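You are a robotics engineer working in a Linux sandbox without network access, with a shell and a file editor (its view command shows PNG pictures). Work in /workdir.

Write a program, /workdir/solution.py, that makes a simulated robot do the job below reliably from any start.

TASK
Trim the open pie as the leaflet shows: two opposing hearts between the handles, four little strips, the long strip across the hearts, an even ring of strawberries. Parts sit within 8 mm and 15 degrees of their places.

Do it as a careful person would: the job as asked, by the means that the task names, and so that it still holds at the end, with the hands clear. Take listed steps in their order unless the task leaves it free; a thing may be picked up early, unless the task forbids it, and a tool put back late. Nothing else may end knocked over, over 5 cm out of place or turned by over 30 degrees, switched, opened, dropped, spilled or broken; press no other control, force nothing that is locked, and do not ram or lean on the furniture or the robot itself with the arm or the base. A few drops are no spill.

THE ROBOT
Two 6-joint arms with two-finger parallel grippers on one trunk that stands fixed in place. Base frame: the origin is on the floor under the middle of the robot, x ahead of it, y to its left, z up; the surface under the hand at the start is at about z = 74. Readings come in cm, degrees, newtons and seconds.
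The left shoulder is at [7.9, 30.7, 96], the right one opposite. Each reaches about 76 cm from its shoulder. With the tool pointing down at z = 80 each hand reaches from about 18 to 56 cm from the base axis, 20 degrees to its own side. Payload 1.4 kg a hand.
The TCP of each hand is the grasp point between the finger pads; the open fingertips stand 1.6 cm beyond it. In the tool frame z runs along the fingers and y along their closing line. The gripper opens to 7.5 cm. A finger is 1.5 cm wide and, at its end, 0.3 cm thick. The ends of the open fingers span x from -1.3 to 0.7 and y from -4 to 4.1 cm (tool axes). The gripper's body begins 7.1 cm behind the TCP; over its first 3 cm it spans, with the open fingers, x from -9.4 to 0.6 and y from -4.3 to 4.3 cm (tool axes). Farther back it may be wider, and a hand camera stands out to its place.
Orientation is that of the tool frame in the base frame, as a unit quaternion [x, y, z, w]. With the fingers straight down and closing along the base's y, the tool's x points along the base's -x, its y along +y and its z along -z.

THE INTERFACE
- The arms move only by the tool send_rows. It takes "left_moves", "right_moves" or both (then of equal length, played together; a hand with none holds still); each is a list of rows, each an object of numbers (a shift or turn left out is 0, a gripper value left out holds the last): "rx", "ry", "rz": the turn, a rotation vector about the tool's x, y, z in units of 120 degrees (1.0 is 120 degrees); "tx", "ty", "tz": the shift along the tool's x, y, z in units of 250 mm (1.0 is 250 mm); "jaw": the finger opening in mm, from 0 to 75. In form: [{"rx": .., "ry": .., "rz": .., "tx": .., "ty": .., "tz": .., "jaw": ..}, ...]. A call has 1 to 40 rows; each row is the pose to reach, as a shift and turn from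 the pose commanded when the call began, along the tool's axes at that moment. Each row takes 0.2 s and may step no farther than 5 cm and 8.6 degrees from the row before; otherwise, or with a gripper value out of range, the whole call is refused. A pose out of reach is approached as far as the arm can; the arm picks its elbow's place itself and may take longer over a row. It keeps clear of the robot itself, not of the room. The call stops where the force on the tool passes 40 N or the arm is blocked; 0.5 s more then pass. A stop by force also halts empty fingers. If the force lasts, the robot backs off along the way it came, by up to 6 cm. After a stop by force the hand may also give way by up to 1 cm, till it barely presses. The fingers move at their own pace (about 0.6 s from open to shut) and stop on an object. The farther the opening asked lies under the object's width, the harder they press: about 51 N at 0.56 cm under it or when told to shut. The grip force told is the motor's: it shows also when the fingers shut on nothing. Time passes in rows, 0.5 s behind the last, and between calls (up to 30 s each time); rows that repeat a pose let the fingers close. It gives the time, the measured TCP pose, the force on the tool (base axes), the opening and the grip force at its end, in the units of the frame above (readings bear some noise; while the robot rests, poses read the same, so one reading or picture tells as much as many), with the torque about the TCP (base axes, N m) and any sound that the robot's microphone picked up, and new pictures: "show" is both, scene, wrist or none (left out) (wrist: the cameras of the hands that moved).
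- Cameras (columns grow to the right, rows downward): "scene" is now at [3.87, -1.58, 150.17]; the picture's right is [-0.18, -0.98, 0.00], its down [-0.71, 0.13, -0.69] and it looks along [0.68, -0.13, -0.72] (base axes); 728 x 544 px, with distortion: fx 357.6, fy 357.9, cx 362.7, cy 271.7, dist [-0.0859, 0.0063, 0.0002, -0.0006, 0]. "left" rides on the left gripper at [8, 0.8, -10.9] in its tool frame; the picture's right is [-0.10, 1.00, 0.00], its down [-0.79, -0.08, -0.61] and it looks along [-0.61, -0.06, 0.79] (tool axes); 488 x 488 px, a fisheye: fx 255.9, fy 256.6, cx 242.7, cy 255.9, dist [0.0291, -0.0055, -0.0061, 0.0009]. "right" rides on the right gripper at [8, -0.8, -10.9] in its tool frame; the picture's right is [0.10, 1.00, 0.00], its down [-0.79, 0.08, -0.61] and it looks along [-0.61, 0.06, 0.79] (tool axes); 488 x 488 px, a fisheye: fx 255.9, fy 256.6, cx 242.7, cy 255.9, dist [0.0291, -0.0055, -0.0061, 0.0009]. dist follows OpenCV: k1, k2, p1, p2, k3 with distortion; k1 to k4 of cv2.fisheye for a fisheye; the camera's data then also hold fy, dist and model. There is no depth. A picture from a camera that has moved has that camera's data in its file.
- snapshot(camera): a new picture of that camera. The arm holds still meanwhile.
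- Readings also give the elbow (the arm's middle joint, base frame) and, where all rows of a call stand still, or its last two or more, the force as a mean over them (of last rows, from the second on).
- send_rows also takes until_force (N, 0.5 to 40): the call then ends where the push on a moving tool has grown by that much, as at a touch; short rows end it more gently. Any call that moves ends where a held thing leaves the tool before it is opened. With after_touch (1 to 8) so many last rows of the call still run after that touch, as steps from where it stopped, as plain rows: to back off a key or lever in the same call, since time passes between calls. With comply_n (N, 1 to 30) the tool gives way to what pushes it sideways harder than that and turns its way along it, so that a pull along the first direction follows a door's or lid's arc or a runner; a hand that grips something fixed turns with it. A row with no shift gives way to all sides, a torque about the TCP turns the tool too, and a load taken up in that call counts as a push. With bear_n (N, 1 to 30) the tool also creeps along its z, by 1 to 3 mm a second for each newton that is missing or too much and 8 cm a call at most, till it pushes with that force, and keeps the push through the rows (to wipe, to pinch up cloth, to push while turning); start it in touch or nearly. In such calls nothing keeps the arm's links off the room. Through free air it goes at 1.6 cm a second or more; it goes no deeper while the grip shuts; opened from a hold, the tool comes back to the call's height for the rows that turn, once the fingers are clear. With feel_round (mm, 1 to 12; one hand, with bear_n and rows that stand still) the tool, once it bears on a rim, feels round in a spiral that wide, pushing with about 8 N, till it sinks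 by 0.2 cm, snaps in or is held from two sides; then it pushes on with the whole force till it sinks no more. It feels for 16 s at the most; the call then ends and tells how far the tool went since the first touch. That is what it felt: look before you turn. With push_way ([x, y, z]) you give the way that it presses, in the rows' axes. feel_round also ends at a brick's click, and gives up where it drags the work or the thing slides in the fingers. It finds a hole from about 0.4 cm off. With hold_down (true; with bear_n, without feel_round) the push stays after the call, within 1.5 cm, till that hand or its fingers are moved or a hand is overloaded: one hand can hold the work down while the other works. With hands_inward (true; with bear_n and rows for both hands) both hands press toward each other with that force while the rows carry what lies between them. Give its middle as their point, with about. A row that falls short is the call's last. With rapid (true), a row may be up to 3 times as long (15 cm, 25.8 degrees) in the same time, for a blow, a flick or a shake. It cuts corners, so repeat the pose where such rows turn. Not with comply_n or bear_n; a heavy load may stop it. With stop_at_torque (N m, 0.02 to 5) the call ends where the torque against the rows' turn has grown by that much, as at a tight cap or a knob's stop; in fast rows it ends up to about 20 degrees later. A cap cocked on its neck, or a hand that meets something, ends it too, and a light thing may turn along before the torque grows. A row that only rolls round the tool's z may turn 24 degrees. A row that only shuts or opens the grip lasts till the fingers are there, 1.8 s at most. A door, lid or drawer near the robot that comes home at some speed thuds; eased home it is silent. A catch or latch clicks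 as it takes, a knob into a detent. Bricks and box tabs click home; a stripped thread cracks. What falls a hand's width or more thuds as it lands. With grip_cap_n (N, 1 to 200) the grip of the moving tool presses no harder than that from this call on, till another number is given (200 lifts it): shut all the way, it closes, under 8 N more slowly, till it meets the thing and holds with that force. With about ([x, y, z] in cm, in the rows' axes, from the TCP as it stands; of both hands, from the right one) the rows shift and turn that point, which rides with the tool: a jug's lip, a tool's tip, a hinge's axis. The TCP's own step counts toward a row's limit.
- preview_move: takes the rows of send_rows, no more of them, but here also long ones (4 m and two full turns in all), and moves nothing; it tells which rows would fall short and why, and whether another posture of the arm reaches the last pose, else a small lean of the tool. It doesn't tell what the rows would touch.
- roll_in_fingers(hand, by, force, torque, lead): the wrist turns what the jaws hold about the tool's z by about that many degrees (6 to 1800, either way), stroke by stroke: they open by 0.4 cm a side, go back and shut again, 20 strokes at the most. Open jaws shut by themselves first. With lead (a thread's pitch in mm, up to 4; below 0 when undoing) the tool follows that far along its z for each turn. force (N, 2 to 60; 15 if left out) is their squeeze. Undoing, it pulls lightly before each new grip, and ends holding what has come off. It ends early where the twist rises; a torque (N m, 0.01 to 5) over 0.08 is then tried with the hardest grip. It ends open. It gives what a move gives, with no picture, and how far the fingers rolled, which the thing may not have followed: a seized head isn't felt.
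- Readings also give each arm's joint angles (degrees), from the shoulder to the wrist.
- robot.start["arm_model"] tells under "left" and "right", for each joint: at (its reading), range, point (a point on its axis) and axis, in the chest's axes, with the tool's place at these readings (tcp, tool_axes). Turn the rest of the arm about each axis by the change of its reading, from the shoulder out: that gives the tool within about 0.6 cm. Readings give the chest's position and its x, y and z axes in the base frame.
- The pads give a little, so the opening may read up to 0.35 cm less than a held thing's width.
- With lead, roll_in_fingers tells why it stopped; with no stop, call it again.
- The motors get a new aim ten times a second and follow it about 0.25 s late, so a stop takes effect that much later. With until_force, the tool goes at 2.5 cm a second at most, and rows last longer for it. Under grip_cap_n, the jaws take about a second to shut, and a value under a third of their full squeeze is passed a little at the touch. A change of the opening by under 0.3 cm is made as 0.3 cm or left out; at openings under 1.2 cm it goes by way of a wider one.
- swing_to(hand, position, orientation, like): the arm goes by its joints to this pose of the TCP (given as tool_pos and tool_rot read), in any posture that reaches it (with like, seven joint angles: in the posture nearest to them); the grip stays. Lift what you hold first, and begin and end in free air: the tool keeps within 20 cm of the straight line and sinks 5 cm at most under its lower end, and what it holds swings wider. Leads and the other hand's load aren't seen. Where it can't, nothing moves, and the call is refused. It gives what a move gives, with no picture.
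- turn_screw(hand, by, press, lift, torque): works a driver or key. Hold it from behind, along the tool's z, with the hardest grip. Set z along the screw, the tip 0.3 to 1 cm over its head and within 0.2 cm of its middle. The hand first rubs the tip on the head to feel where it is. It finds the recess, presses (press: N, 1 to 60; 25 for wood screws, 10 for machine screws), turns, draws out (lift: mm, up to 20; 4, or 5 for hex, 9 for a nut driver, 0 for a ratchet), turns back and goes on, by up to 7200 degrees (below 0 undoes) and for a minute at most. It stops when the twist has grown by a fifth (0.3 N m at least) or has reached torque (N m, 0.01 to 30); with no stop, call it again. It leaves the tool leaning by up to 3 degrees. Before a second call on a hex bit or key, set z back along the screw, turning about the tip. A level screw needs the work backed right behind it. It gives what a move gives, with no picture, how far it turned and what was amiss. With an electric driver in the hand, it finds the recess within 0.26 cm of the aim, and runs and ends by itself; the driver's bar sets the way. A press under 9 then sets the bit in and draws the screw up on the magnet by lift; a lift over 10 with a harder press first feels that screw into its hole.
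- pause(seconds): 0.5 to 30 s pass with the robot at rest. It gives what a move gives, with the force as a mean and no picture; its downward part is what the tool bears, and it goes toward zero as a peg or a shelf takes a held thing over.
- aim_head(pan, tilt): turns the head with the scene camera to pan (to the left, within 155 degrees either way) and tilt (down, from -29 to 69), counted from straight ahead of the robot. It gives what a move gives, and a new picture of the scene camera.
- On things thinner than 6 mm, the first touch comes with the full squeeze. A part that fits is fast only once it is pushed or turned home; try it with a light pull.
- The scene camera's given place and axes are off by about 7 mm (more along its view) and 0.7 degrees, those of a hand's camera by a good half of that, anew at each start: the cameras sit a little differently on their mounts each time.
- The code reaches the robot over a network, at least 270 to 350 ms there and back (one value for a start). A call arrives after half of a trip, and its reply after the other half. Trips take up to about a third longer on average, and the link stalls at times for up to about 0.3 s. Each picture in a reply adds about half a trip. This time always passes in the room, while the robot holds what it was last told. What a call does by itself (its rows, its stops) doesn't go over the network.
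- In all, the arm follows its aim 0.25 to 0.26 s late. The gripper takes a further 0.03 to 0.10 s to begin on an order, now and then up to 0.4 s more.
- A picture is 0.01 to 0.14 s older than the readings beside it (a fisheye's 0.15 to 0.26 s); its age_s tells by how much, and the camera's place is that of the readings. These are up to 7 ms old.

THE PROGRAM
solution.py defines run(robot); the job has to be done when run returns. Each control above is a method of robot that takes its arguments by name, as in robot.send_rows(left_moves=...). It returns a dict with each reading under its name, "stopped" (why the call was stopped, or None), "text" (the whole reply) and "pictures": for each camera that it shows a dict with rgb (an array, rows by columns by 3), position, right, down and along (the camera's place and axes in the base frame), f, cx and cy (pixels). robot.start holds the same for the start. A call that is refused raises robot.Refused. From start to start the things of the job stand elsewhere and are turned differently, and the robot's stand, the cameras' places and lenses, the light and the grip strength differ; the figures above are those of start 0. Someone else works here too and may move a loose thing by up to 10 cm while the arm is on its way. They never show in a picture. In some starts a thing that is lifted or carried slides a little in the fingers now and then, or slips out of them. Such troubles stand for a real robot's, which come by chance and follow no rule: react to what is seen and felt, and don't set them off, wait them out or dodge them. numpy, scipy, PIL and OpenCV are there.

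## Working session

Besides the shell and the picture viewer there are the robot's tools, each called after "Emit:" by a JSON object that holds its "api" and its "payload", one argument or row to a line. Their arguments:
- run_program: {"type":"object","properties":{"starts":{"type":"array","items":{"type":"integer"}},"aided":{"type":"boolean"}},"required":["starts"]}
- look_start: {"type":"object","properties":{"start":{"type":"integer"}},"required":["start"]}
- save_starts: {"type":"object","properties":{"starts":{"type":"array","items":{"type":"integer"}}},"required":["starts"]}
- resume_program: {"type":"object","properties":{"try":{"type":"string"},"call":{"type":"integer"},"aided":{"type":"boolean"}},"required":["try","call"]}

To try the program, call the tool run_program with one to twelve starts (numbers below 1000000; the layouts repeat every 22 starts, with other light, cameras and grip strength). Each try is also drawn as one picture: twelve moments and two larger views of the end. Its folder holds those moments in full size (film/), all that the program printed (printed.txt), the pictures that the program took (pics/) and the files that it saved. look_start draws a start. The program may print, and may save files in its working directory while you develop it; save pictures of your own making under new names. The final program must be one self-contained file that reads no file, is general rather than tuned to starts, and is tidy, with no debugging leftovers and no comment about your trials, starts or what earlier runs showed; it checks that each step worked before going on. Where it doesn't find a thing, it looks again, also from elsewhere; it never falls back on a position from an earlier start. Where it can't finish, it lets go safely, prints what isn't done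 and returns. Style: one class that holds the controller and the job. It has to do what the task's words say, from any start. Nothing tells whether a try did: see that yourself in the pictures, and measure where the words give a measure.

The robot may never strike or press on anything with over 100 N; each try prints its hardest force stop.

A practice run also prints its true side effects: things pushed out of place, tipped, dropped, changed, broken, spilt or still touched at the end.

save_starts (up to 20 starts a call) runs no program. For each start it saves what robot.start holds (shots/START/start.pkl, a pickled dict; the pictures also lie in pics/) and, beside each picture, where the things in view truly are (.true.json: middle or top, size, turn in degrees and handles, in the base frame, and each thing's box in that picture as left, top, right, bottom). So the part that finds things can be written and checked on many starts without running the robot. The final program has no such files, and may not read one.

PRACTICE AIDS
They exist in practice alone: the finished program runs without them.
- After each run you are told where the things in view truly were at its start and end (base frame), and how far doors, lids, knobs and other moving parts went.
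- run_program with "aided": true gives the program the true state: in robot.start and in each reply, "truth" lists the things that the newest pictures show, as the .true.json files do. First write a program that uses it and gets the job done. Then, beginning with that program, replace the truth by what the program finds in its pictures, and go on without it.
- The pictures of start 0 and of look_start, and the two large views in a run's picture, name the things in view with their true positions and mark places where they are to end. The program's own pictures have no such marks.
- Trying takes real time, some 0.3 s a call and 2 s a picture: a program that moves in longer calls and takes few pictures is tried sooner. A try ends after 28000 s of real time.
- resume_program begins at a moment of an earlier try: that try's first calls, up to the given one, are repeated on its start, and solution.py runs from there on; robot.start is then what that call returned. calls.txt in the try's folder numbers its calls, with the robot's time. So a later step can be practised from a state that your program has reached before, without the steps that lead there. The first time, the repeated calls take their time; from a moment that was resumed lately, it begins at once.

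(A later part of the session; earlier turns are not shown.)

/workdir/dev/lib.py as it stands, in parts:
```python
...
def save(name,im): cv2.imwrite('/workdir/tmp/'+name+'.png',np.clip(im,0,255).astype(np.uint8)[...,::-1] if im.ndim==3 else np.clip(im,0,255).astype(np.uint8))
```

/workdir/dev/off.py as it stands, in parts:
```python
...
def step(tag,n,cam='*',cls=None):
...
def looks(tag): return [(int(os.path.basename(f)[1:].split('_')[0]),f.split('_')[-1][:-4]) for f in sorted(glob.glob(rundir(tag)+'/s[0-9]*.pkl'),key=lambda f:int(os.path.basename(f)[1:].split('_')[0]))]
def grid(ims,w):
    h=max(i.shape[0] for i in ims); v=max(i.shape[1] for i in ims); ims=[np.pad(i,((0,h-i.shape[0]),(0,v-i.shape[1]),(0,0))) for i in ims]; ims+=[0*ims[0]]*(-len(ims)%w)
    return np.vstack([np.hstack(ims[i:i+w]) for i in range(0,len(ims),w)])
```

```bash
cd /workdir; cat dev/off.py dev/show.py; grep -n "" runs/017_start1/log.txt | sed -n '/^[0-9]*:2[89][0-9] /,$p' | grep -E "look|PUT|Trouble" | grep -E " [-+][a-z]|PUT|Trouble" | cut -c1-220 | sed 's/  */ /g' | tail -40; tail -22 runs/017_start1/log.txt | cut -c1-120
```

```text
import sys,pickle,time,json,glob,os; sys.path.insert(0,'/workdir/dev')
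import lib
exec(''.join(open(f).read() for f in sorted(glob.glob('/workdir/src/p?_*.py')))+'\nVERBOSE,STOP=False,""\n'+open('/workdir/dev/devlog.py').read())
def overlay(c,view,k=2,gain=1.25):
    im=cv2.resize(np.ascontiguousarray(view.lens['rgb']),None,fx=k,fy=k,interpolation=cv2.INTER_CUBIC).astype(float)*gain
    im[cv2.resize(view.hidden,None,fx=k,fy=k,interpolation=0)>0]+=[0,0,40]
    cam=c.camera_pose(view); L=[t for t in (c.pie,*c.parts) if t.origin is not None]
    if view.camera!='scene': L.append(Record(kind='fingers',origin=np.eye(4),hand=view.camera,seen=c.looks,lost=False))
    for t in L:
        rel=inverse(cam)@c.pose(t)
        if unit(rel[:3,3])[2]<.2: continue
        col=(0,255,0) if t.seen==c.looks else (255,0,255) if t.lost else (255,255,0)
        if t.kind=='berry' and c.is_lying(t) and t.seen==c.looks: col=(0,255,255)
        for P,N,*_ in c.edges_of(view,t,inverse(rel)[:3,3]):
            for u,v in (project(view.lens,apply(rel,P))+.5)*k:
                if 0<=u<im.shape[1]-1 and 0<=v<im.shape[0]-1: im[int(v):int(v)+1+(k>1),int(u):int(u)+1+(k>1)]=col
    return im if view.camera=='scene' else im[::-1,::-1]
def mapim(c):
    im=np.zeros(MAP_SHAPE+(3,)); im[c.table]=110; im[c.ground>74.1]=(200,200,120); im[c.clutter]=(60,60,200)
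    for t in (c.pie,*c.parts):
        if t.origin is not None: draw(im,apply(c.pose(t),SHAPES[t.kind]),(255,0,255) if t.lost else (0,255,255) if t.kind=='berry' and c.is_lying(t) else (200,0,0) if t.kind in('berry','pie') else (255,255,255))
    return im[::-1,::-1]
def unplain(x,memo):
    if isinstance(x,dict):
        if '__rec__' in x:
            if x['__rec__'] not in memo: memo[x['__rec__']]=Record(**{k:unplain(v,memo) for k,v in x.items() if k!='__rec__'})
            return memo[x['__rec__']]
        return {k:unplain(v,memo) for k,v in x.items()}
    if isinstance(x,list): return [unplain(v,memo) for v in x]
    return x
def restore(path,cls=None):
    d=unplain(pickle.load(open(path,'rb')),{}); c=object.__new__(cls or PieTrimmer); c.__dict__.update(d)
    g,c.table,c.clutter,c.reserved=[cv2.imdecode(m,0)>0 for m in d['maps']]; c.ground=np.where(g,BOARD,TABLE).astype(np.float32)
    return c
def rundir(tag):
    return sorted(glob.glob('/workdir/runs/'+(tag if '_' in tag else '*_start'+tag)))[-1]
def step(tag,n,cam='*',cls=None):
    "controller before the study of call n, and its view"
    d=rundir(tag); f=glob.glob('%s/s%03d_%s.pkl'%(d,n,cam))[0]; cam=f.split('_')[-1][:-4]; c=restore(f,cls); p=c.reading['pictures'][cam]
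    best=None
    for g in glob.glob('%s/pics/*_%s.json'%(d,cam)):
        j=json.load(open(g)); e=length(np.array(j['position'])-p['position'])+length(np.array(j['along'])-p['along'])+abs(j['age_s']-p['age_s'])
        if best is None or e<best[0]: best=e,g
    p['rgb']=cv2.imread(best[1][:-4]+'png')[:,:,::-1].copy()
    return c,c.make_view(cam,p)
def looks(tag): return [(int(os.path.basename(f)[1:].split('_')[0]),f.split('_')[-1][:-4]) for f in sorted(glob.glob(rundir(tag)+'/s[0-9]*.pkl'),key=lambda f:int(os.path.basename(f)[1:].split('_')[0]))]
def grid(ims,w):
    h=max(i.shape[0] for i in ims); v=max(i.shape[1] for i in ims); ims=[np.pad(i,((0,h-i.shape[0]),(0,v-i.shape[1]),(0,0))) for i in ims]; ims+=[0*ims[0]]*(-len(ims)%w)
    return np.vstack([np.hstack(ims[i:i+w]) for i in range(0,len(ims),w)])
from off import *
# show.py RUN k n1 n2 ... : redo the study of these calls and draw the overlays (k: zoom; negative: crop round the fingers)
k=int(sys.argv[2]); ims=[]
for n in sys.argv[3:]:
    c,v=step(sys.argv[1],int(n.rstrip('lr')),{'l':'left','r':'right'}.get(n[-1],'*')); c.study(v); im=overlay(c,v,abs(k))
    if k<0 and v.camera!='scene': im=im[150*-k:370*-k,135*-k:355*-k]
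    im=np.ascontiguousarray(im); cv2.putText(im,n,(5,20),0,.7,(255,255,0),2); ims.append(im)
lib.save('a',grid(ims,max(1,min(len(ims),2000//ims[0].shape[1]))))
267:289 767.6 PUT berry10 seen [ 50.64 -19.54 80. ] yaw -51 off [-0.19 -0.18 0. ] miss 14 0.26 0 true [50.7, -19.1, 80.0] yaw -91.0 tilt 0
279:303 805.9 PUT berry13 UNSEEN [48.34 -8.96 80. ] yaw 84 off [-0.29 0.05 0. ] miss 16 0.30 0 true [48.1, -8.5, 80.0] yaw 175.0 tilt 0
291:318 845.5 PUT berry7 seen [ 47.25 -23.55 80.01] yaw -81 off [ 0.14 -0.05 0.01] miss 13 0.14 0 true [47.3, -23.2, 80.0] yaw 81.0 tilt 0
303:336 894.4 PUT berry11 UNSEEN [44.02 -6.75 80. ] yaw 114 off [0.45 0.01 0. ] miss 7 0.45 0 true [43.8, -6.4, 80.0] yaw 131.0 tilt 0
315:351 937.3 look right put 0.7s cam [-0.03 -0.02 -0. -0.03 -0.01 -0.04] seen 12 pie -berry11
316:351 937.3 PUT berry8 UNSEEN [ 41.79 -24.78 80. ] yaw -96 off [ 0.11 -0.12 0. ] miss 12 0.16 0 true [41.7, -24.3, 80.0] yaw -161.0 tilt 0
319:354 952.9 look right pick 0.7s cam [ 0.01 0.06 -0.06 -0.07 0.01 -0.05] seen 11 pie +berry11
328:368 985.3 PUT berry14 seen [34.7 1.19 75.7 ] yaw -0 off [ 0.2 -0.31 0.49] true [43.8, -6.4, 80.0] yaw 131.0 tilt 0
337:379 1012.8 look right put 0.5s cam [-0. -0.09 0.08 -0.11 -0.07 0.1 ] seen 10 pie -berry11 held False [0. 0. 0. 0. 0. 0.]
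342:384 1024.6 PUT berry14 UNSEEN [ 51.43 -13.92 80. ] yaw 84 off [-0. -0.07 0. ] miss 15 0.06 0 true [50.7, -19.1, 80.0] yaw -91.0 tilt 0
344:388 1044.1 look left pick 1.1s cam [ 0.03 0.09 -0.13 0.04 0.2 0. ] seen 12 -berry13
345:Trouble: a berry is not where it was
    raise TimeoutError('dev search limit')
TimeoutError: dev search limit

388 1044.1    pie  [ 42.63 -15.72  74.06] yaw 84  None 
388 1044.1    heart0  [ 43.35 -12.94  78.74] yaw -92  1 0.43 6
388 1044.1    heart1  [ 42.24 -18.27  78.71] yaw 83  0 0.34 2
388 1044.1    little_strip2  [ 47.06 -18.98  78.69] yaw 56  2 0.12 1
388 1044.1    little_strip3  [ 37.87 -12.43  78.7 ] yaw -125  5 0.21 1
388 1044.1    little_strip4  [ 37.47 -17.79  78.71] yaw -67  3 0.16 1
388 1044.1    little_strip5  [ 44.27 -27.39  78.71] yaw -17  None 
388 1044.1    long_strip6  [ 42.63 -15.7   79.41] yaw -96  6 0.09 0
388 1044.1    berry7  [ 47.3  -23.56  79.88] yaw 0  13 0.22 0
388 1044.1    berry8  [ 41.72 -24.72  79.9 ] yaw -96  12 0.12 0
388 1044.1    berry9  [ 73.73 -34.69  75.76] yaw -0  None 
388 1044.1    berry10  [ 50.7  -19.6   79.98] yaw -0  14 0.25 0
388 1044.1    berry11 LOST [43.9  -6.81 80.01] yaw 114  None 
388 1044.1    berry12  [ 68.58 -55.57  75.8 ] yaw 0  None 
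388 1044.1    berry13 LOST [48.12 -8.17 79.51] yaw 97 lying None 
388 1044.1    berry14  [ 51.43 -13.92  80.  ] yaw 84  15 0.06 0
388 1044.1    berry15  [ 69.12 -36.3   75.22] yaw -7 lying None 
388 1044.1    berry16  [ 30.88 -47.34  75.17] yaw 164 lying None 
real 970 s, cpu 52 s
```

```bash
cd /workdir/dev; python -c "
from off import *
print([l for l in looks('017_start1') if l[0]>280])"; python show.py 017_start1 2 303 351 354 388
```

```text
[(282, 'right'), (283, 'right'), (284, 'right'), (289, 'right'), (290, 'right'), (291, 'right'), (295, 'right'), (296, 'right'), (297, 'right'), (303, 'right'), (304, 'right'), (305, 'right'), (311, 'right'), (312, 'right'), (313, 'right'), (318, 'right'), (319, 'right'), (320, 'right'), (326, 'right'), (329, 'right'), (330, 'right'), (336, 'right'), (338, 'right'), (339, 'right'), (340, 'right'), (345, 'right'), (346, 'right'), (347, 'right'), (351, 'right'), (353, 'right'), (354, 'right'), (360, 'right'), (361, 'right'), (362, 'right'), (368, 'right'), (369, 'right'), (370, 'right'), (371, 'right'), (378, 'right'), (379, 'right'), (380, 'right'), (384, 'right'), (388, 'left')]
```

View /workdir/tmp/a.png

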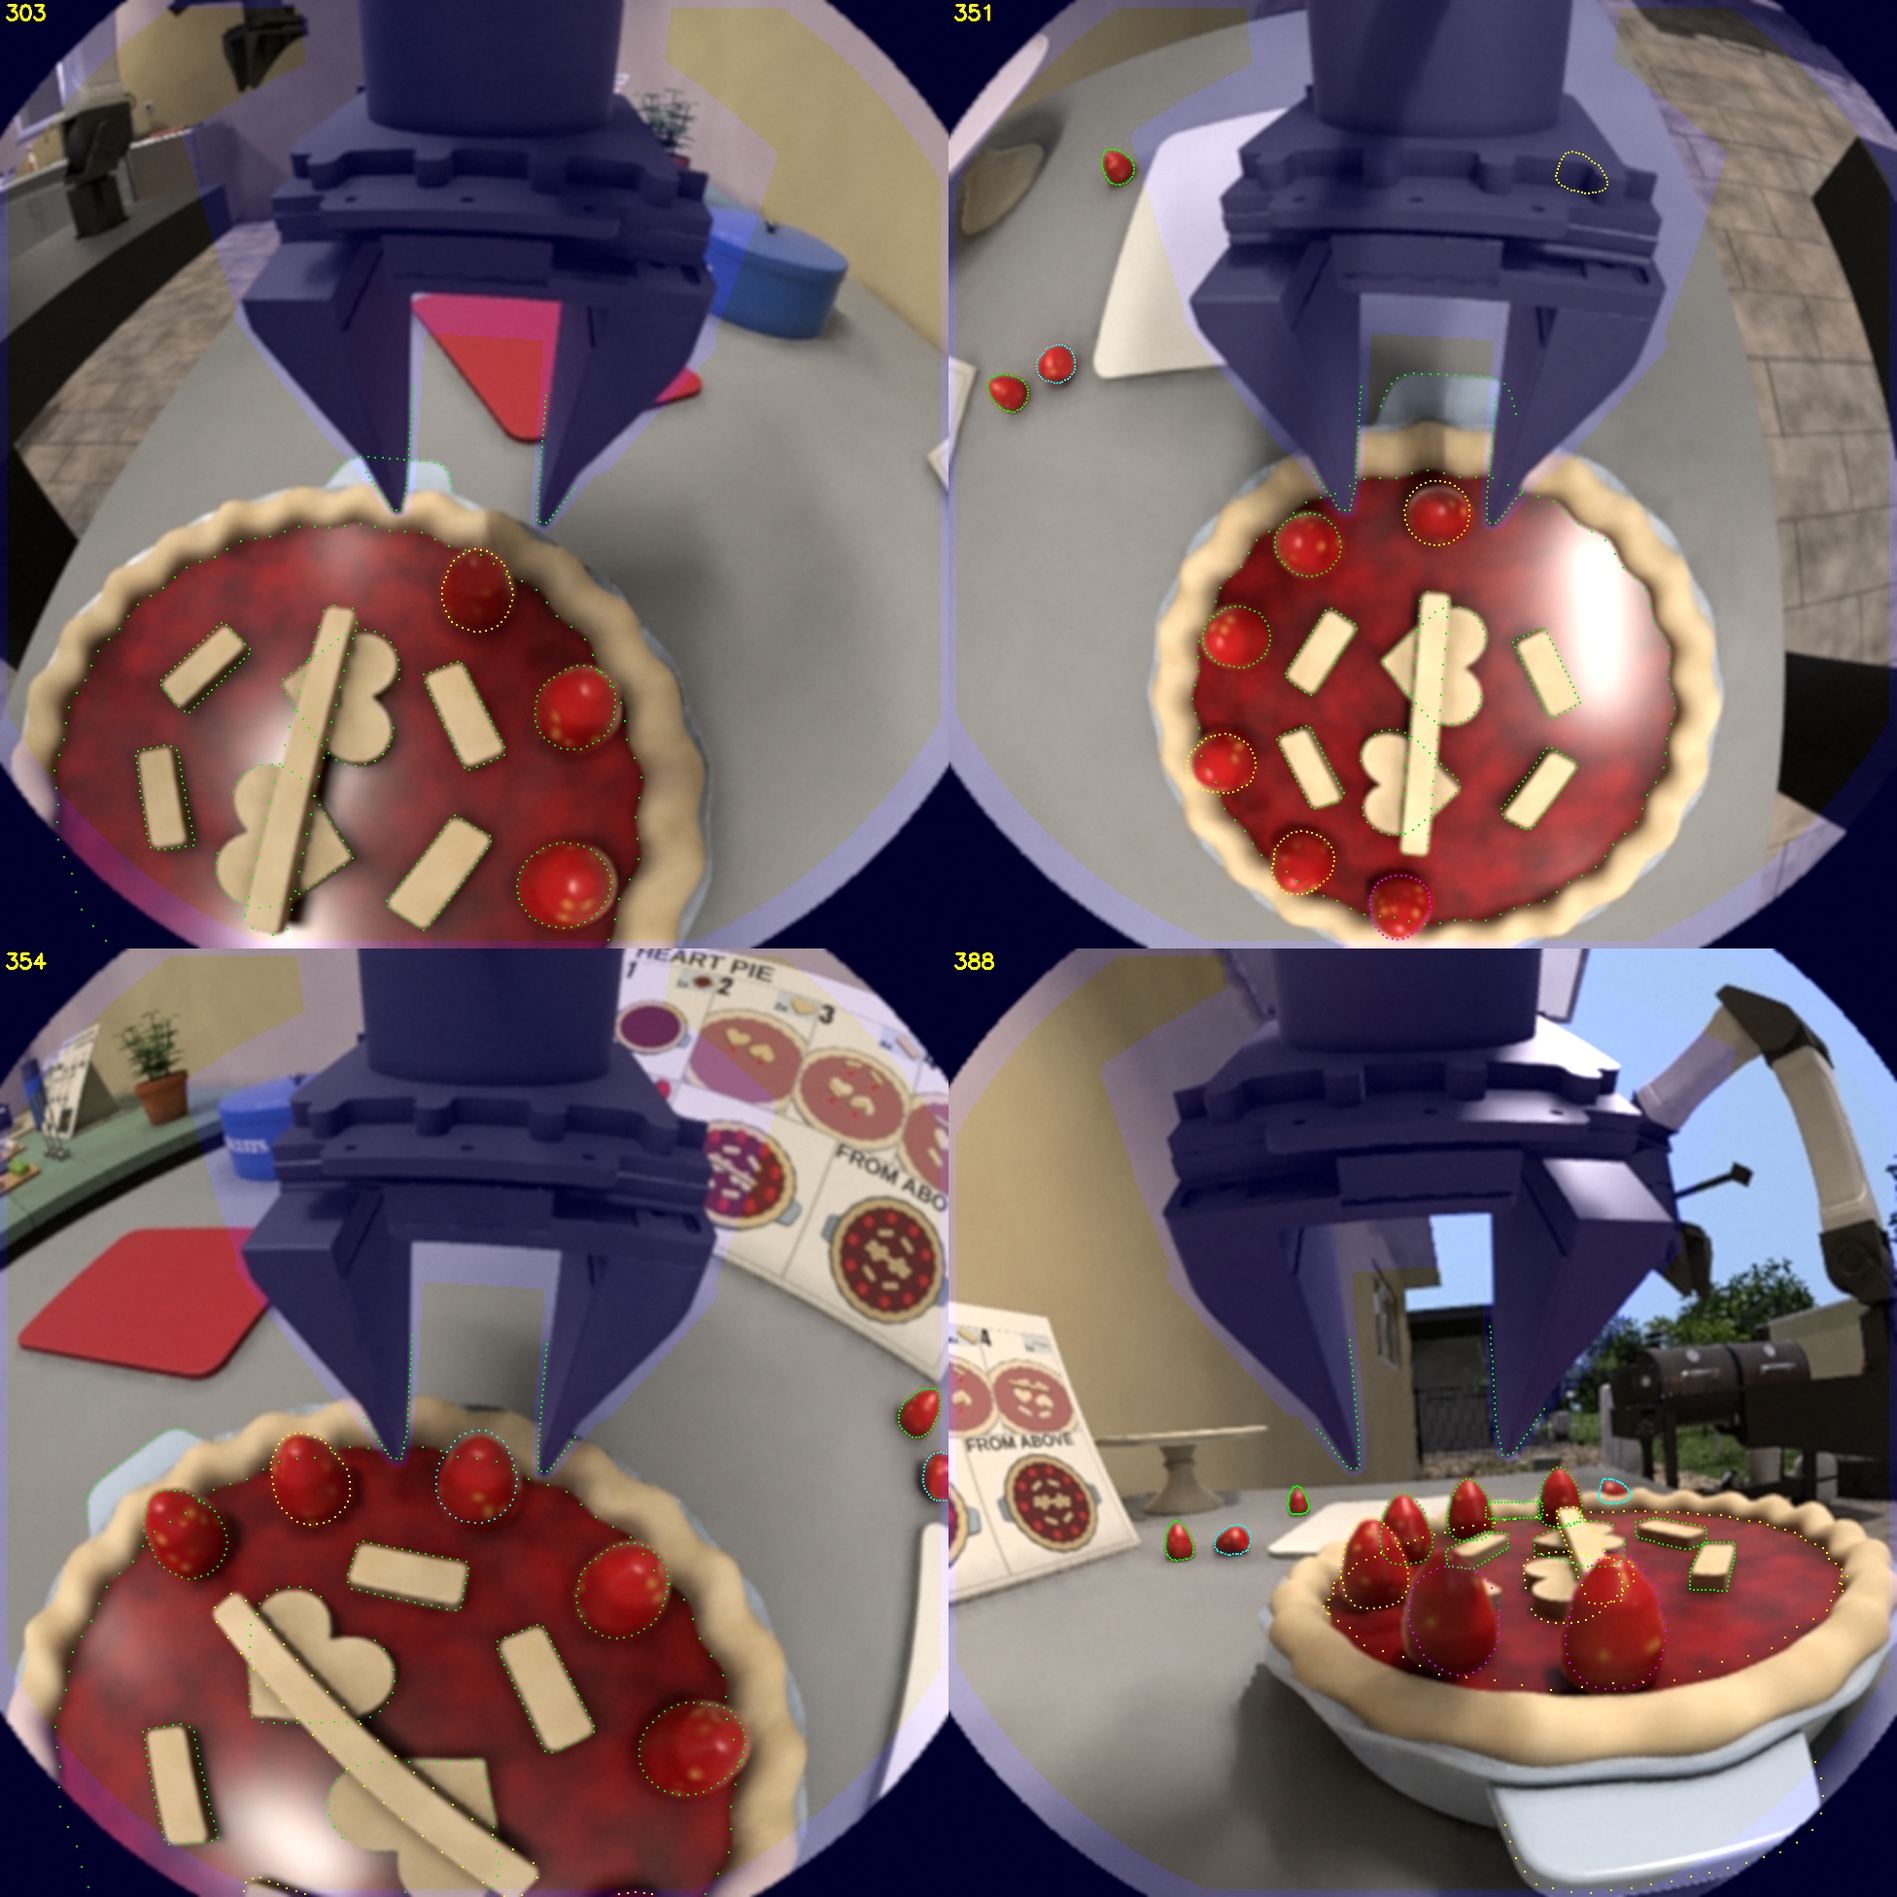

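```bash
cd /workdir/dev; cat > ../tmp/a.py <<'EOF'
import sys; sys.path.insert(0,'/workdir/dev')
from off import *
ims=[]
for n in (303,354,384):
    c,v=step('017_start1',n)
    r,g,b=np.moveaxis(v.image,-1,0)
    F=[v.image*1.3,((r-g)/(r+g+8)-.45)/.45*255,((r-b)/(r+b+8)-.45)/.45*255,128+(g-b)/(r+20)*2000]
    ims+=[(f if f.ndim==3 else np.dstack([f]*3))[::-1,::-1][200:] for f in F]
lib.save('a',grid(ims,4))
EOF
python ../tmp/a.py
```

```text
(no output)
```

View /workdir/tmp/a.png

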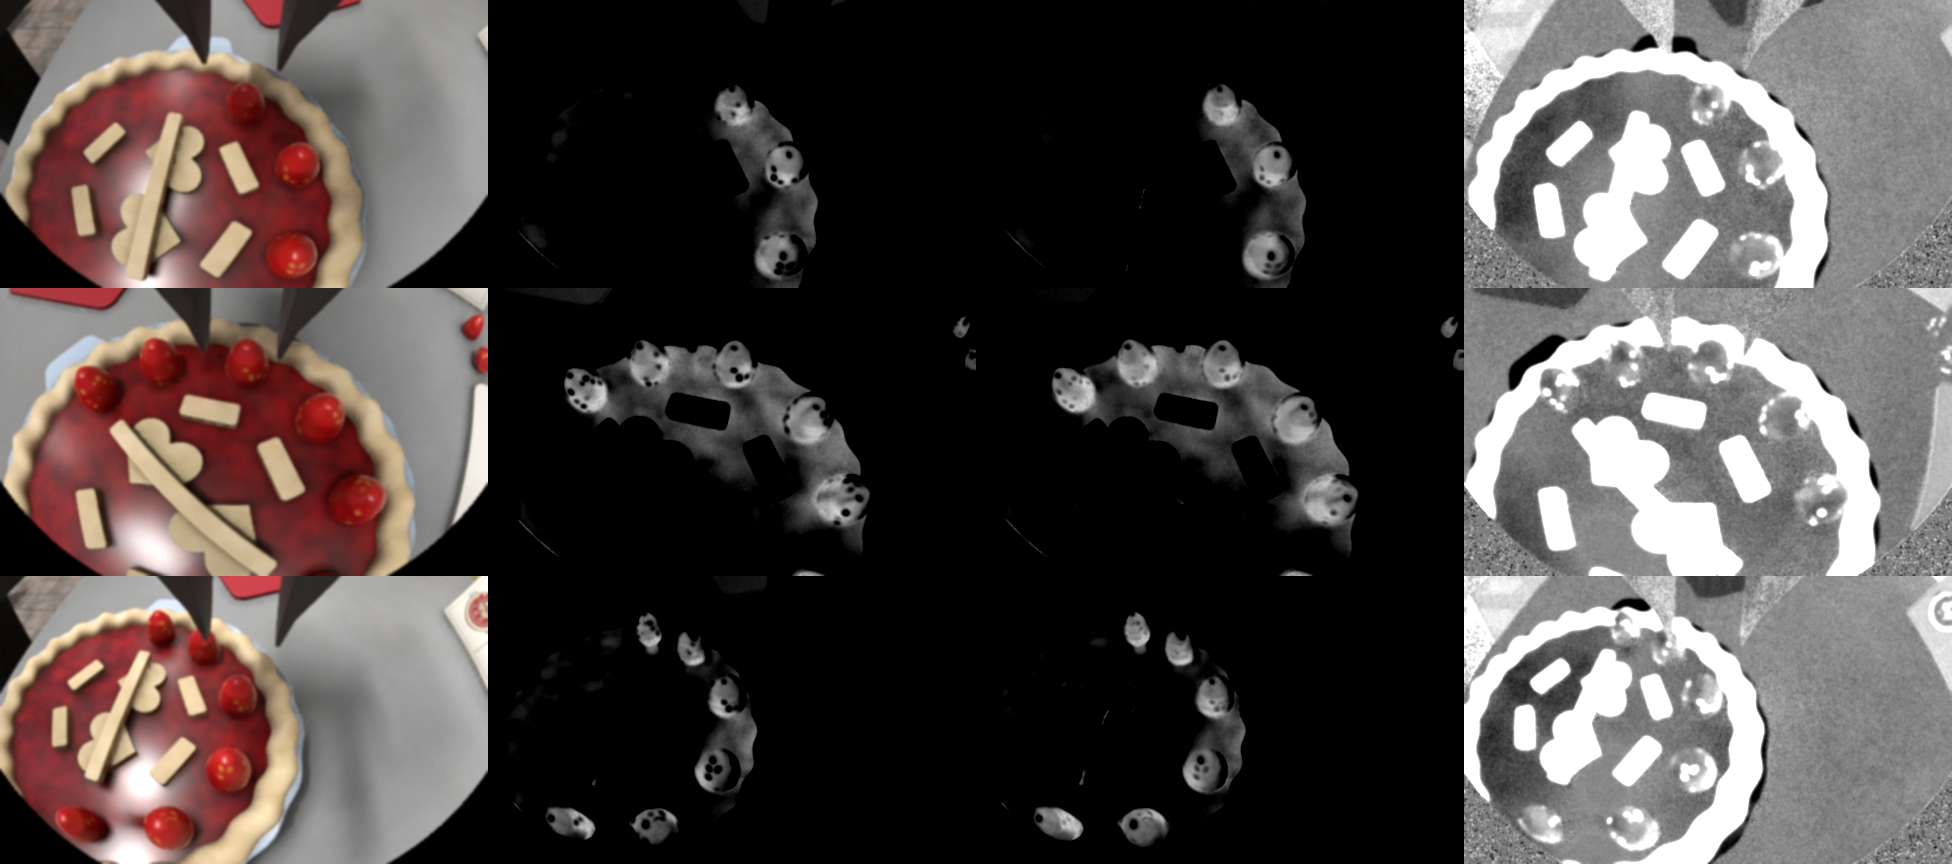

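```bash
cd /workdir; ls; wc -l src/*.py; cat src/p1_head.py
```

```text
dev
pics
runs
shots
solution.py
src
start0
tmp
  364 src/p1_head.py
  411 src/p2_see.py
  225 src/p3_move.py
   99 src/p4_plan.py
  298 src/p5_job.py
 1397 total
"""Trim the pie: two hearts, four little strips, the long strip, then a ring of strawberries.

The arms' readings are some degrees off, so one Kalman filter holds the errors of both arms and
of all cameras together with the poses of the things. It is fed with the things' outlines in every
picture. Lengths are in cm, angles in degrees, poses are 4 x 4 matrices in the base frame.
"""
import cv2
import numpy as np
from scipy import ndimage
from scipy.spatial.transform import Rotation

X, Y, Z = 0, 1, 2
HANDS = ("left", "right")
SIDE = {"left": 1, "right": -1}

# Heights in the room.
TABLE, BOARD, FILLING, CRUST, HANDLE, CLUTTER = 74.0, 74.8, 78.3, 79.3, 78.05, 90.0
PASTRY_THICKNESS = 0.8
LYING_TILT, RIGHTING_LEAN = 106.0, 20.0

# The arm. Joints: swivel, shoulder, elbow, wrist pitch, wrist yaw, roll.
ARM_BASE, SHOULDER, UPPER_ARM, FOREARM, WRIST = (6.0, 30.0, 96.02), 2.02, 26.39, 25.2, 7.42
WRIST_TO_TCP, ELBOW_KINK, STRAIGHTEST = np.array([4.39, 0.0, 16.6]), 13.72, 7.0
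JOINT_LOW = np.array([-140.0, -85.0, 1.0, -71.0, -85.0, -115.0])
JOINT_HIGH = np.array([140.0, 115.0, 155.0, 99.0, 85.0, 115.0])
JOINT_COMFORT = np.array([10.0, 10.0, 45.0, 12.0, 20.0, 15.0])
FRICTION_LAG, BACKLASH = np.array([0.27, 0.8, 0.4, 0.27, 0.35, 0.32]), 0.18
STIFFNESS = np.array([1.35, 1.35, 1.35, 0.25, 0.17, 0.12])  # N m per degree
PARKED = np.array([62.0, 0.0, 88.0, 90.0, 0.0, 0.0])
ROW_KEYS, ROW_UNITS = ("tx", "ty", "tz", "rx", "ry", "rz"), np.array([25.0] * 3 + [120.0] * 3)
HEAD_AIMS = ((-10.0, 55.0), (-35.0, 50.0), (15.0, 55.0))
PULL_FORCE, HOVER, HOOK_GAP, RELAY_COST = 10.5, 5.0, 1.0, 3.0
WIDE_GAP, NARROW_GAP = 1.29, 0.68  # how much wider than a thing the fingers open

# An arm's part of the filter's state, and how far each entry may be off at first.
OFFSET, LOCAL, STAND, MOUNT, SLACK = slice(0, 6), slice(6, 12), slice(12, 18), slice(18, 24), 24
LOCAL_SPREAD = np.array([0.1, 0.12, 0.12, 0.2, 0.25, 0.15])
ARM_SPREAD = np.r_[[2.2] * 6, LOCAL_SPREAD, 1, 1, 1, 0.7, 1, 0.3, [0.35] * 3, [0.45] * 3, 0.08]
HEAD_SPREAD = np.array([0.7, 0.7, 1.2, 0.7, 0.7, 0.7])
SEATED, SLID = (0.15, 0.06, 0.12, 1.0, 2.0, 1.5), (0.6, 0.1, 0.6, 4.0, 15.0, 4.0)

# The map of the table.
CELL, MAP_CORNER, MAP_SHAPE = 0.25, np.array([0.0, -105.0]), (440, 720)
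MARGINS = (0.25, 0.75, 1.5)


def shift(by):
    by = np.asarray(by, float)
    pose = np.tile(np.eye(4), by.shape[:-1] + (1, 1))
    pose[..., :3, 3] = by
    return pose


def turn(axis, angle):
    angle = np.radians(angle)
    pose = np.tile(np.eye(4), np.shape(angle) + (1, 1))
    a, b = (axis + 1) % 3, (axis + 2) % 3
    pose[..., a, a] = pose[..., b, b] = np.cos(angle)
    pose[..., b, a], pose[..., a, b] = np.sin(angle), -np.sin(angle)
    return pose


def rigid(six):
    """The pose for a shift and a rotation vector."""
    six = np.asarray(six, float)
    pose = shift(six[..., :3])
    pose[..., :3, :3] = Rotation.from_rotvec(six[..., 3:], degrees=True).as_matrix()
    return pose


def unrigid(pose):
    vector = Rotation.from_matrix(pose[..., :3, :3]).as_rotvec(degrees=True)
    return np.concatenate([pose[..., :3, 3], vector], -1)


def inverse(pose):
    return np.linalg.inv(pose)


def apply(pose, points):
    return points @ np.swapaxes(pose[..., :3, :3], -1, -2) + pose[..., None, :3, 3]


def length(vectors):
    return np.linalg.norm(vectors, axis=-1)


def unit(vectors):
    return vectors / (length(vectors)[..., None] + 1e-12)


def bearing(vectors):
    return np.degrees(np.arctan2(vectors[..., Y], vectors[..., X]))


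def wrap(angle, period=360.0):
    return (angle + period / 2) % period - period / 2


def combinations(*values):
    return [grid.ravel() for grid in np.meshgrid(*values, indexing="ij")]


def disc(radius):
    return cv2.getStructuringElement(cv2.MORPH_ELLIPSE, (2 * int(round(radius)) + 1,) * 2)


def fill_hull(image, pixels, value, rim=0):
    hull = cv2.convexHull(np.clip(np.round(pixels), -9999, 9999).astype(np.int32))
    cv2.fillConvexPoly(image, hull, value)
    if rim:
        cv2.polylines(image, [hull], True, value, 2 * rim)


def cells(points):
    """The map's (row, column) for points of the room."""
    index = np.round((np.asarray(points)[..., :2] - MAP_CORNER) / CELL).astype(int)
    return np.clip(index[..., 0], 0, MAP_SHAPE[0] - 1), np.clip(index[..., 1], 0, MAP_SHAPE[1] - 1)


def draw(image, points, value):
    fill_hull(image, (points[:, 1::-1] - MAP_CORNER[::-1]) / CELL, value)


def hand_turn(heading, tilt, roll=0.0):
    """Fingers down, then tipped forward along a heading, then rolled."""
    return turn(Z, heading) @ turn(Y, 180.0 - np.asarray(tilt)) @ turn(Z, roll)


def arm_base(hand):
    return np.array(ARM_BASE) * [1, SIDE[hand], 1]


def forward(q):
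    """The tool's pose relative to the arm's base."""
    pose = turn(Z, q[..., 0]) @ shift([SHOULDER, 0, 0])
    for joint, link in ((1, UPPER_ARM), (2, FOREARM), (3, WRIST)):
        pose = pose @ turn(Y, q[..., joint]) @ shift([0, 0, link])
    return pose @ turn(X, q[..., 4]) @ turn(Z, q[..., 5]) @ shift(WRIST_TO_TCP)


def backward(pose):
    """The joints for a pose relative to the arm's base; beyond its reach the arm is at its straightest."""
    wrist = pose[..., :3, 3] - pose[..., :3, :3] @ WRIST_TO_TCP
    swivel = bearing(wrist)
    rest = turn(Z, -swivel) @ pose
    pitch = np.arctan2(rest[..., 0, 2], rest[..., 2, 2]) % (2 * np.pi)
    yaw = -np.arcsin(np.clip(rest[..., 1, 2], -1, 1))
    roll = np.arctan2(rest[..., 1, 0], rest[..., 1, 1])
    out = length(wrist[..., :2]) - SHOULDER - WRIST * np.sin(pitch)
    up = wrist[..., Z] - WRIST * np.cos(pitch)
    cosine = (out ** 2 + up ** 2 - UPPER_ARM ** 2 - FOREARM ** 2) / (2 * UPPER_ARM * FOREARM)
    elbow = np.maximum(np.arccos(np.clip(cosine, -1, 1)), np.radians(STRAIGHTEST))
    lift = np.arctan2(out, up) - np.arctan2(FOREARM * np.sin(elbow), UPPER_ARM + FOREARM * np.cos(elbow))
    return np.degrees(np.stack([np.radians(swivel), lift, elbow, pitch - lift - elbow, yaw, roll], -1))


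def prism(outline, low, high):
    return np.vstack([np.c_[outline, np.full(len(outline), z)] for z in (low, high)])


def slab(long, wide):
    return prism(np.array([[1, 1], [-1, 1], [-1, -1], [1, -1]]) * [long / 2, wide / 2], -0.4, 0.4)


def circle(radius, count=24):
    angle = np.arange(count) * 2 * np.pi / count
    return np.c_[radius * np.cos(angle), radius * np.sin(angle)]


def revolved(profile, count=24):
    return np.vstack([np.c_[circle(radius, count), np.full(count, z)] for z, radius in profile])


def heart_shape():
    angle = np.radians(np.linspace(-47, 90, 10))
    lobe = np.c_[1.2 + 1.3 * np.cos(angle), 0.8 + 1.3 * np.sin(angle)]
    return prism(np.vstack([lobe, lobe * [-1, 1], [[0, -2.1]]]), -0.4, 0.4)


def loft(sections, gap):
    """Points on the sides of a body given by its sections (z, x from, x to, y from, y to)."""
    sections, points = np.array(sections, float), []
    for z in np.linspace(sections[0, 0], sections[-1, 0], int(np.ptp(sections[:, 0]) / gap) + 2):
        x0, x1, y0, y1 = (np.interp(z, sections[:, 0], sections[:, k]) for k in range(1, 5))
        xs, ys = (np.linspace(a, b, int((b - a) / gap) + 2) for a, b in ((x0, x1), (y0, y1)))
        points += [(x, y, z) for x in xs for y in ys if x in (x0, x1) or y in (y0, y1)]
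    return np.array(points)


# Shapes about their middles (the pie: about its foot, handles along x).
SHAPES = {
    "heart": heart_shape(),
    "little strip": slab(3.6, 1.4),
    "long strip": slab(11.6, 1.1),
    "berry": revolved([(-1.7, 1.03), (-1.3, 1.28), (-0.6, 1.36), (0.65, 1.07), (1.3, 0.68), (1.7, 0.28)]),
    "pie": revolved([(0.0, 11.0), (4.2, 13.15), (4.9, 13.0), (5.3, 12.3)], 36),
}
HALF_HANDLE = np.array([[12.5, 3.55], [14.9, 2.95], [15.5, 2.6], [15.8, 1.9]])
HANDLE_SHAPE = prism(np.vstack([HALF_HANDLE, HALF_HANDLE * [1, -1]]), HANDLE - TABLE - 0.45, HANDLE - TABLE)
HANDLE_SHAPES = (HANDLE_SHAPE, HANDLE_SHAPE * [-1, 1, 1])
FILLING_EDGE = circle(11.03 + 0.125 * np.sin(24 * np.arange(96) * 2 * np.pi / 96), 96)

# The hand in the tool frame; a finger's y counts outward from its pad.
FINGER_END = loft([(-1.4, -3.4, 0.7, 0, 1.08), (1.6, -0.4, 0.7, 0, 0.3)], 0.7)
FINGER_ROOT = loft([(-5.6, -10.5, 0.7, 0, 2.7), (-3.8, -6.0, 0.7, 0, 2.1), (-1.4, -3.4, 0.7, 0, 1.3)], 1.8)
PALM = loft([(-9.5, -10.5, 0.7, -4.6, 4.6), (-5.6, -10.5, 0.7, -4.6, 4.6)], 2.4)
MOTOR = loft([(-15.0, -7.5, -1.4, -3.1, 3.1), (-9.5, -7.5, -1.4, -3.1, 3.1)], 4.0)
CAMERA_BOX = np.array([(x, y, z) for y in (-1.2, 0.0, 1.2)
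                       for x, z in ((9.2, -10.3), (10.7, -12.2), (7.3, -11.8), (8.8, -13.7))])

# The leaflet: what goes where on the pie (along the handles, across them, turn), in its order.
DESIGN = (
    [("heart", -2.9, 0.0, 0.0), ("heart", 2.9, 0.0, 180.0)]
    + [("little strip", 2.75 * u, 4.87 * v, -29.0 * u * v) for u in (-1, 1) for v in (-1, 1)]
    + [("long strip", 0.0, 0.0, 0.0)]
    + [("berry", u, v, 0.0) for u, v in circle(9.0, 10)]
)
SYMMETRY = {"heart": 360.0, "little strip": 180.0, "long strip": 180.0, "berry": 15.0, "pie": 180.0}

# Where pastry can be pinched: x, y, the hand's heading, the width between the pads, and a cost.
PINCHES = {
    "heart": [(-0.64 * side, 0.2, 43.0 * side + about, 4.23, 0.0) for side in (1, -1) for about in (0, 180)]
    + [(0.0, 0.8, heading, 5.0, 0.5) for heading in (90, 270)],
    "little strip": [(0.0, 0.0, 0.0, 1.4, 0.0), (0.0, 0.0, 90.0, 3.6, 1.0)],
    "long strip": [(0.0, 0.0, 0.0, 1.1, 0.0)],
}
# Where a berry can be pinched: height on its axis, how far along the fingers, the width, and a cost.
BERRY_PINCHES = ((-0.6, 1.0, 2.79, 0.0), (-0.2, 1.15, 2.7, 0.6), (0.2, 1.4, 2.5, 1.5))


class Record:
    def __init__(self, **fields):
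        self.__dict__.update(fields)


class Trouble(Exception):
    """A step could not be done."""


def fingers(shape, jaw):
    return [(shape + [0, jaw / 2, 0]) * [1, side, 1] for side in (1, -1)]


def hand_points(jaw):
    """Points on the fingers' ends, and on the rest of the hand."""
    return np.vstack(fingers(FINGER_END, jaw)), np.vstack([*fingers(FINGER_ROOT, jaw), PALM, MOTOR, CAMERA_BOX])


def clearance(points, heights):
    return np.min(points[..., Z] - heights[cells(points)], -1)


def raised(pose, by):
    return shift([0.0, 0.0, by]) @ pose


def alike(kind, poses):
    """All the poses in which a thing is as good as in the given ones, along a new axis."""
    lying = kind == "berry" and poses[..., Z, Z].max() < 0.8
    return poses[..., None, :, :] @ turn(Z, np.arange(0, 360, 360 if lying else SYMMETRY[kind]))


def resting_pose(kind, spot, floor, yaw, lean=0.0):
    """The pose of a thing that touches the floor under a spot, leaning over toward its yaw."""
    height = -apply(turn(Y, lean), SHAPES[kind])[:, Z].min()
    return shift([spot[X], spot[Y], floor + height]) @ turn(Z, yaw) @ turn(Y, lean)


def holds_for(kind, lying):
    """The ways to hold a thing: the tool's pose in the thing's frame, the open and shut jaw, and a cost."""
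    ways = []
    for tilt in np.arange(-38, 72, 4):
        for x, y, heading, width, cost in PINCHES.get(kind, ()):
            tool = shift([x, y, 0.0]) @ hand_turn(heading, tilt) @ shift([-0.2, 0.0, -1.3])
            ways.append((raised(tool, -0.17 - apply(tool, FINGER_END * [1, 0, 1])[:, Z].min()), width, cost))
        for height, depth, width, cost in BERRY_PINCHES[:(2 if lying else 3) * (kind == "berry")]:
            rolls = (0, -22, 22) if tilt > 52 else (0,)
            turns = [(turn(Y, -LYING_TILT * lying) @ hand_turn(heading, tilt, roll), abs(roll) / 20)
                     for roll in rolls for heading in (0, 180)[:1 + lying]]
            ways += [(shift([0.0, 0.0, height]) @ pose @ shift([-0.15, 0.0, -depth]), width, cost + more)
                     for pose, more in turns]
    return [Record(tool=tool, width=width, jaw=width + NARROW_GAP, cost=cost) for tool, width, cost in ways]


def project(lens, points):
    """Pixels for points in the camera's frame."""
    k = lens["dist"]
    if lens["model"] == "fisheye":
        radius = length(points[:, :2]) + 1e-9
        angle = np.minimum(np.arctan2(radius, points[:, Z]), 1.6)
        flat = points[:, :2] * (angle * np.polyval([*k[3::-1], 1], angle ** 2) / radius)[:, None]
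    else:
        x, y = np.clip(points[:, :2] / np.maximum(points[:, 2:], 1e-3), -1.6, 1.6).T
        square = x * x + y * y
        gain = np.polyval([k[4], k[1], k[0], 1], square)
        flat = np.c_[x * gain + 2 * k[2] * x * y + k[3] * (square + 2 * x * x),
                     y * gain + 2 * k[3] * x * y + k[2] * (square + 2 * y * y)]
    return flat * [lens["f"], lens["fy"]] + [lens["cx"], lens["cy"]]


def rays(lens, pixels):
    """Unit rays in the camera's frame for pixels."""
    k = np.asarray(lens["dist"], float)
    flat = (np.asarray(pixels, float) - [lens["cx"], lens["cy"]]) / [lens["f"], lens["fy"]]
    if lens["model"] != "fisheye":
        return unit(np.c_[cv2.undistortPoints(flat[:, None], np.eye(3), k)[:, 0], np.ones(len(flat))])
    angle = radius = length(flat)
    for _ in range(5):
        angle = radius / np.polyval([*k[3::-1], 1], np.minimum(angle, 1.6) ** 2)
    return np.c_[unit(flat) * np.sin(angle)[:, None], np.cos(angle)]


def sample(image, pixels, outside=0.0):
    pixels = pixels.astype(np.float32).reshape(len(pixels), -1, 2)
    return cv2.remap(image, pixels[..., 0], pixels[..., 1], cv2.INTER_LINEAR, borderValue=outside)


def outline(shape, eye, count):
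    """Points along a convex shape's outline as seen from eye, and the outward normals there."""
    sight = shape - eye
    along = unit(sight.mean(0))
    across = unit(np.cross(along, [0.31, 0.83, 0.47]))
    flat = np.c_[sight @ across, sight @ np.cross(along, across)] / np.maximum(sight @ along, 1e-3)[:, None]
    ring = cv2.convexHull(flat.astype(np.float32), returnPoints=False).ravel()
    ring = np.r_[ring, ring[0]]
    run = np.r_[0, np.cumsum(length(np.diff(flat[ring], axis=0)))]
    at = (np.arange(count) + 0.5) * run[-1] / count
    points = np.stack([np.interp(at, run, shape[ring, k]) for k in range(3)], -1)
    edge = np.searchsorted(run, at)
    normals = unit(np.cross(shape[ring[edge]] - shape[ring[edge - 1]], points - eye))
    return points, normals * np.sign(np.sum(normals * (points - shape.mean(0)), 1))[:, None]


def filling_outline(eye):
    """Where the filling ends in a picture: at the crust's foot, or behind its shoulder."""
    foot, shoulder = prism(FILLING_EDGE, 4.2, 5.0).reshape(2, -1, 3)
    normals = unit(np.cross(np.cross(foot, [0, 0, 1.0]), foot - eye))
    normals *= np.sign(np.sum(normals[:, :2] * FILLING_EDGE, 1))[:, None]
    return np.where(normals[:, 2:] < 0, shoulder, foot), normals


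def handles_outline(eye):
    """The handles' outlines as far as they show beside the crust."""
    points, normals = np.concatenate([outline(handle, eye, 48) for handle in HANDLE_SHAPES], 1)
    at_crust = points + (eye - points) * ((5.0 - points[:, Z]) / (eye[Z] - points[:, Z]))[:, None]
    shown = (length(points[:, :2]) > 14.2) & (length(at_crust[:, :2]) > 13.4)
    return points[shown], normals[shown]


def find_edges(fields, pixels, normals, reach):
    """How far along each normal a field steps down, and whether one does. The first field that does counts."""
    steps = np.arange(-np.ceil(reach) - 3, np.ceil(reach) + 3.1, 0.5)
    lines, steps = pixels[:, None] + steps[:, None] * normals[:, None], steps[1:-1]
    offsets, found = np.zeros(len(pixels)), np.zeros(len(pixels), bool)
    for field in fields:
        drop = -8 * ndimage.gaussian_filter1d(sample(field, lines), 2.0, axis=1, order=1, mode="nearest")
        before, here, after = drop[:, :-2], drop[:, 1:-1], drop[:, 2:]
        peak = (here >= before) & (here > after) & (here > 0.35) & (abs(steps) <= reach)
        best = np.argmax(peak * np.minimum(here, 1.0) * np.exp(-(steps / reach) ** 2), 1)
        at = np.arange(len(best)), best
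        fine = 0.25 * (before[at] - after[at]) / np.minimum(before[at] - 2 * here[at] + after[at], -1e-6)
        offsets, found = np.where(found, offsets, steps[best] + np.clip(fine, -0.3, 0.3)), found | peak[at]
    return offsets, found
```

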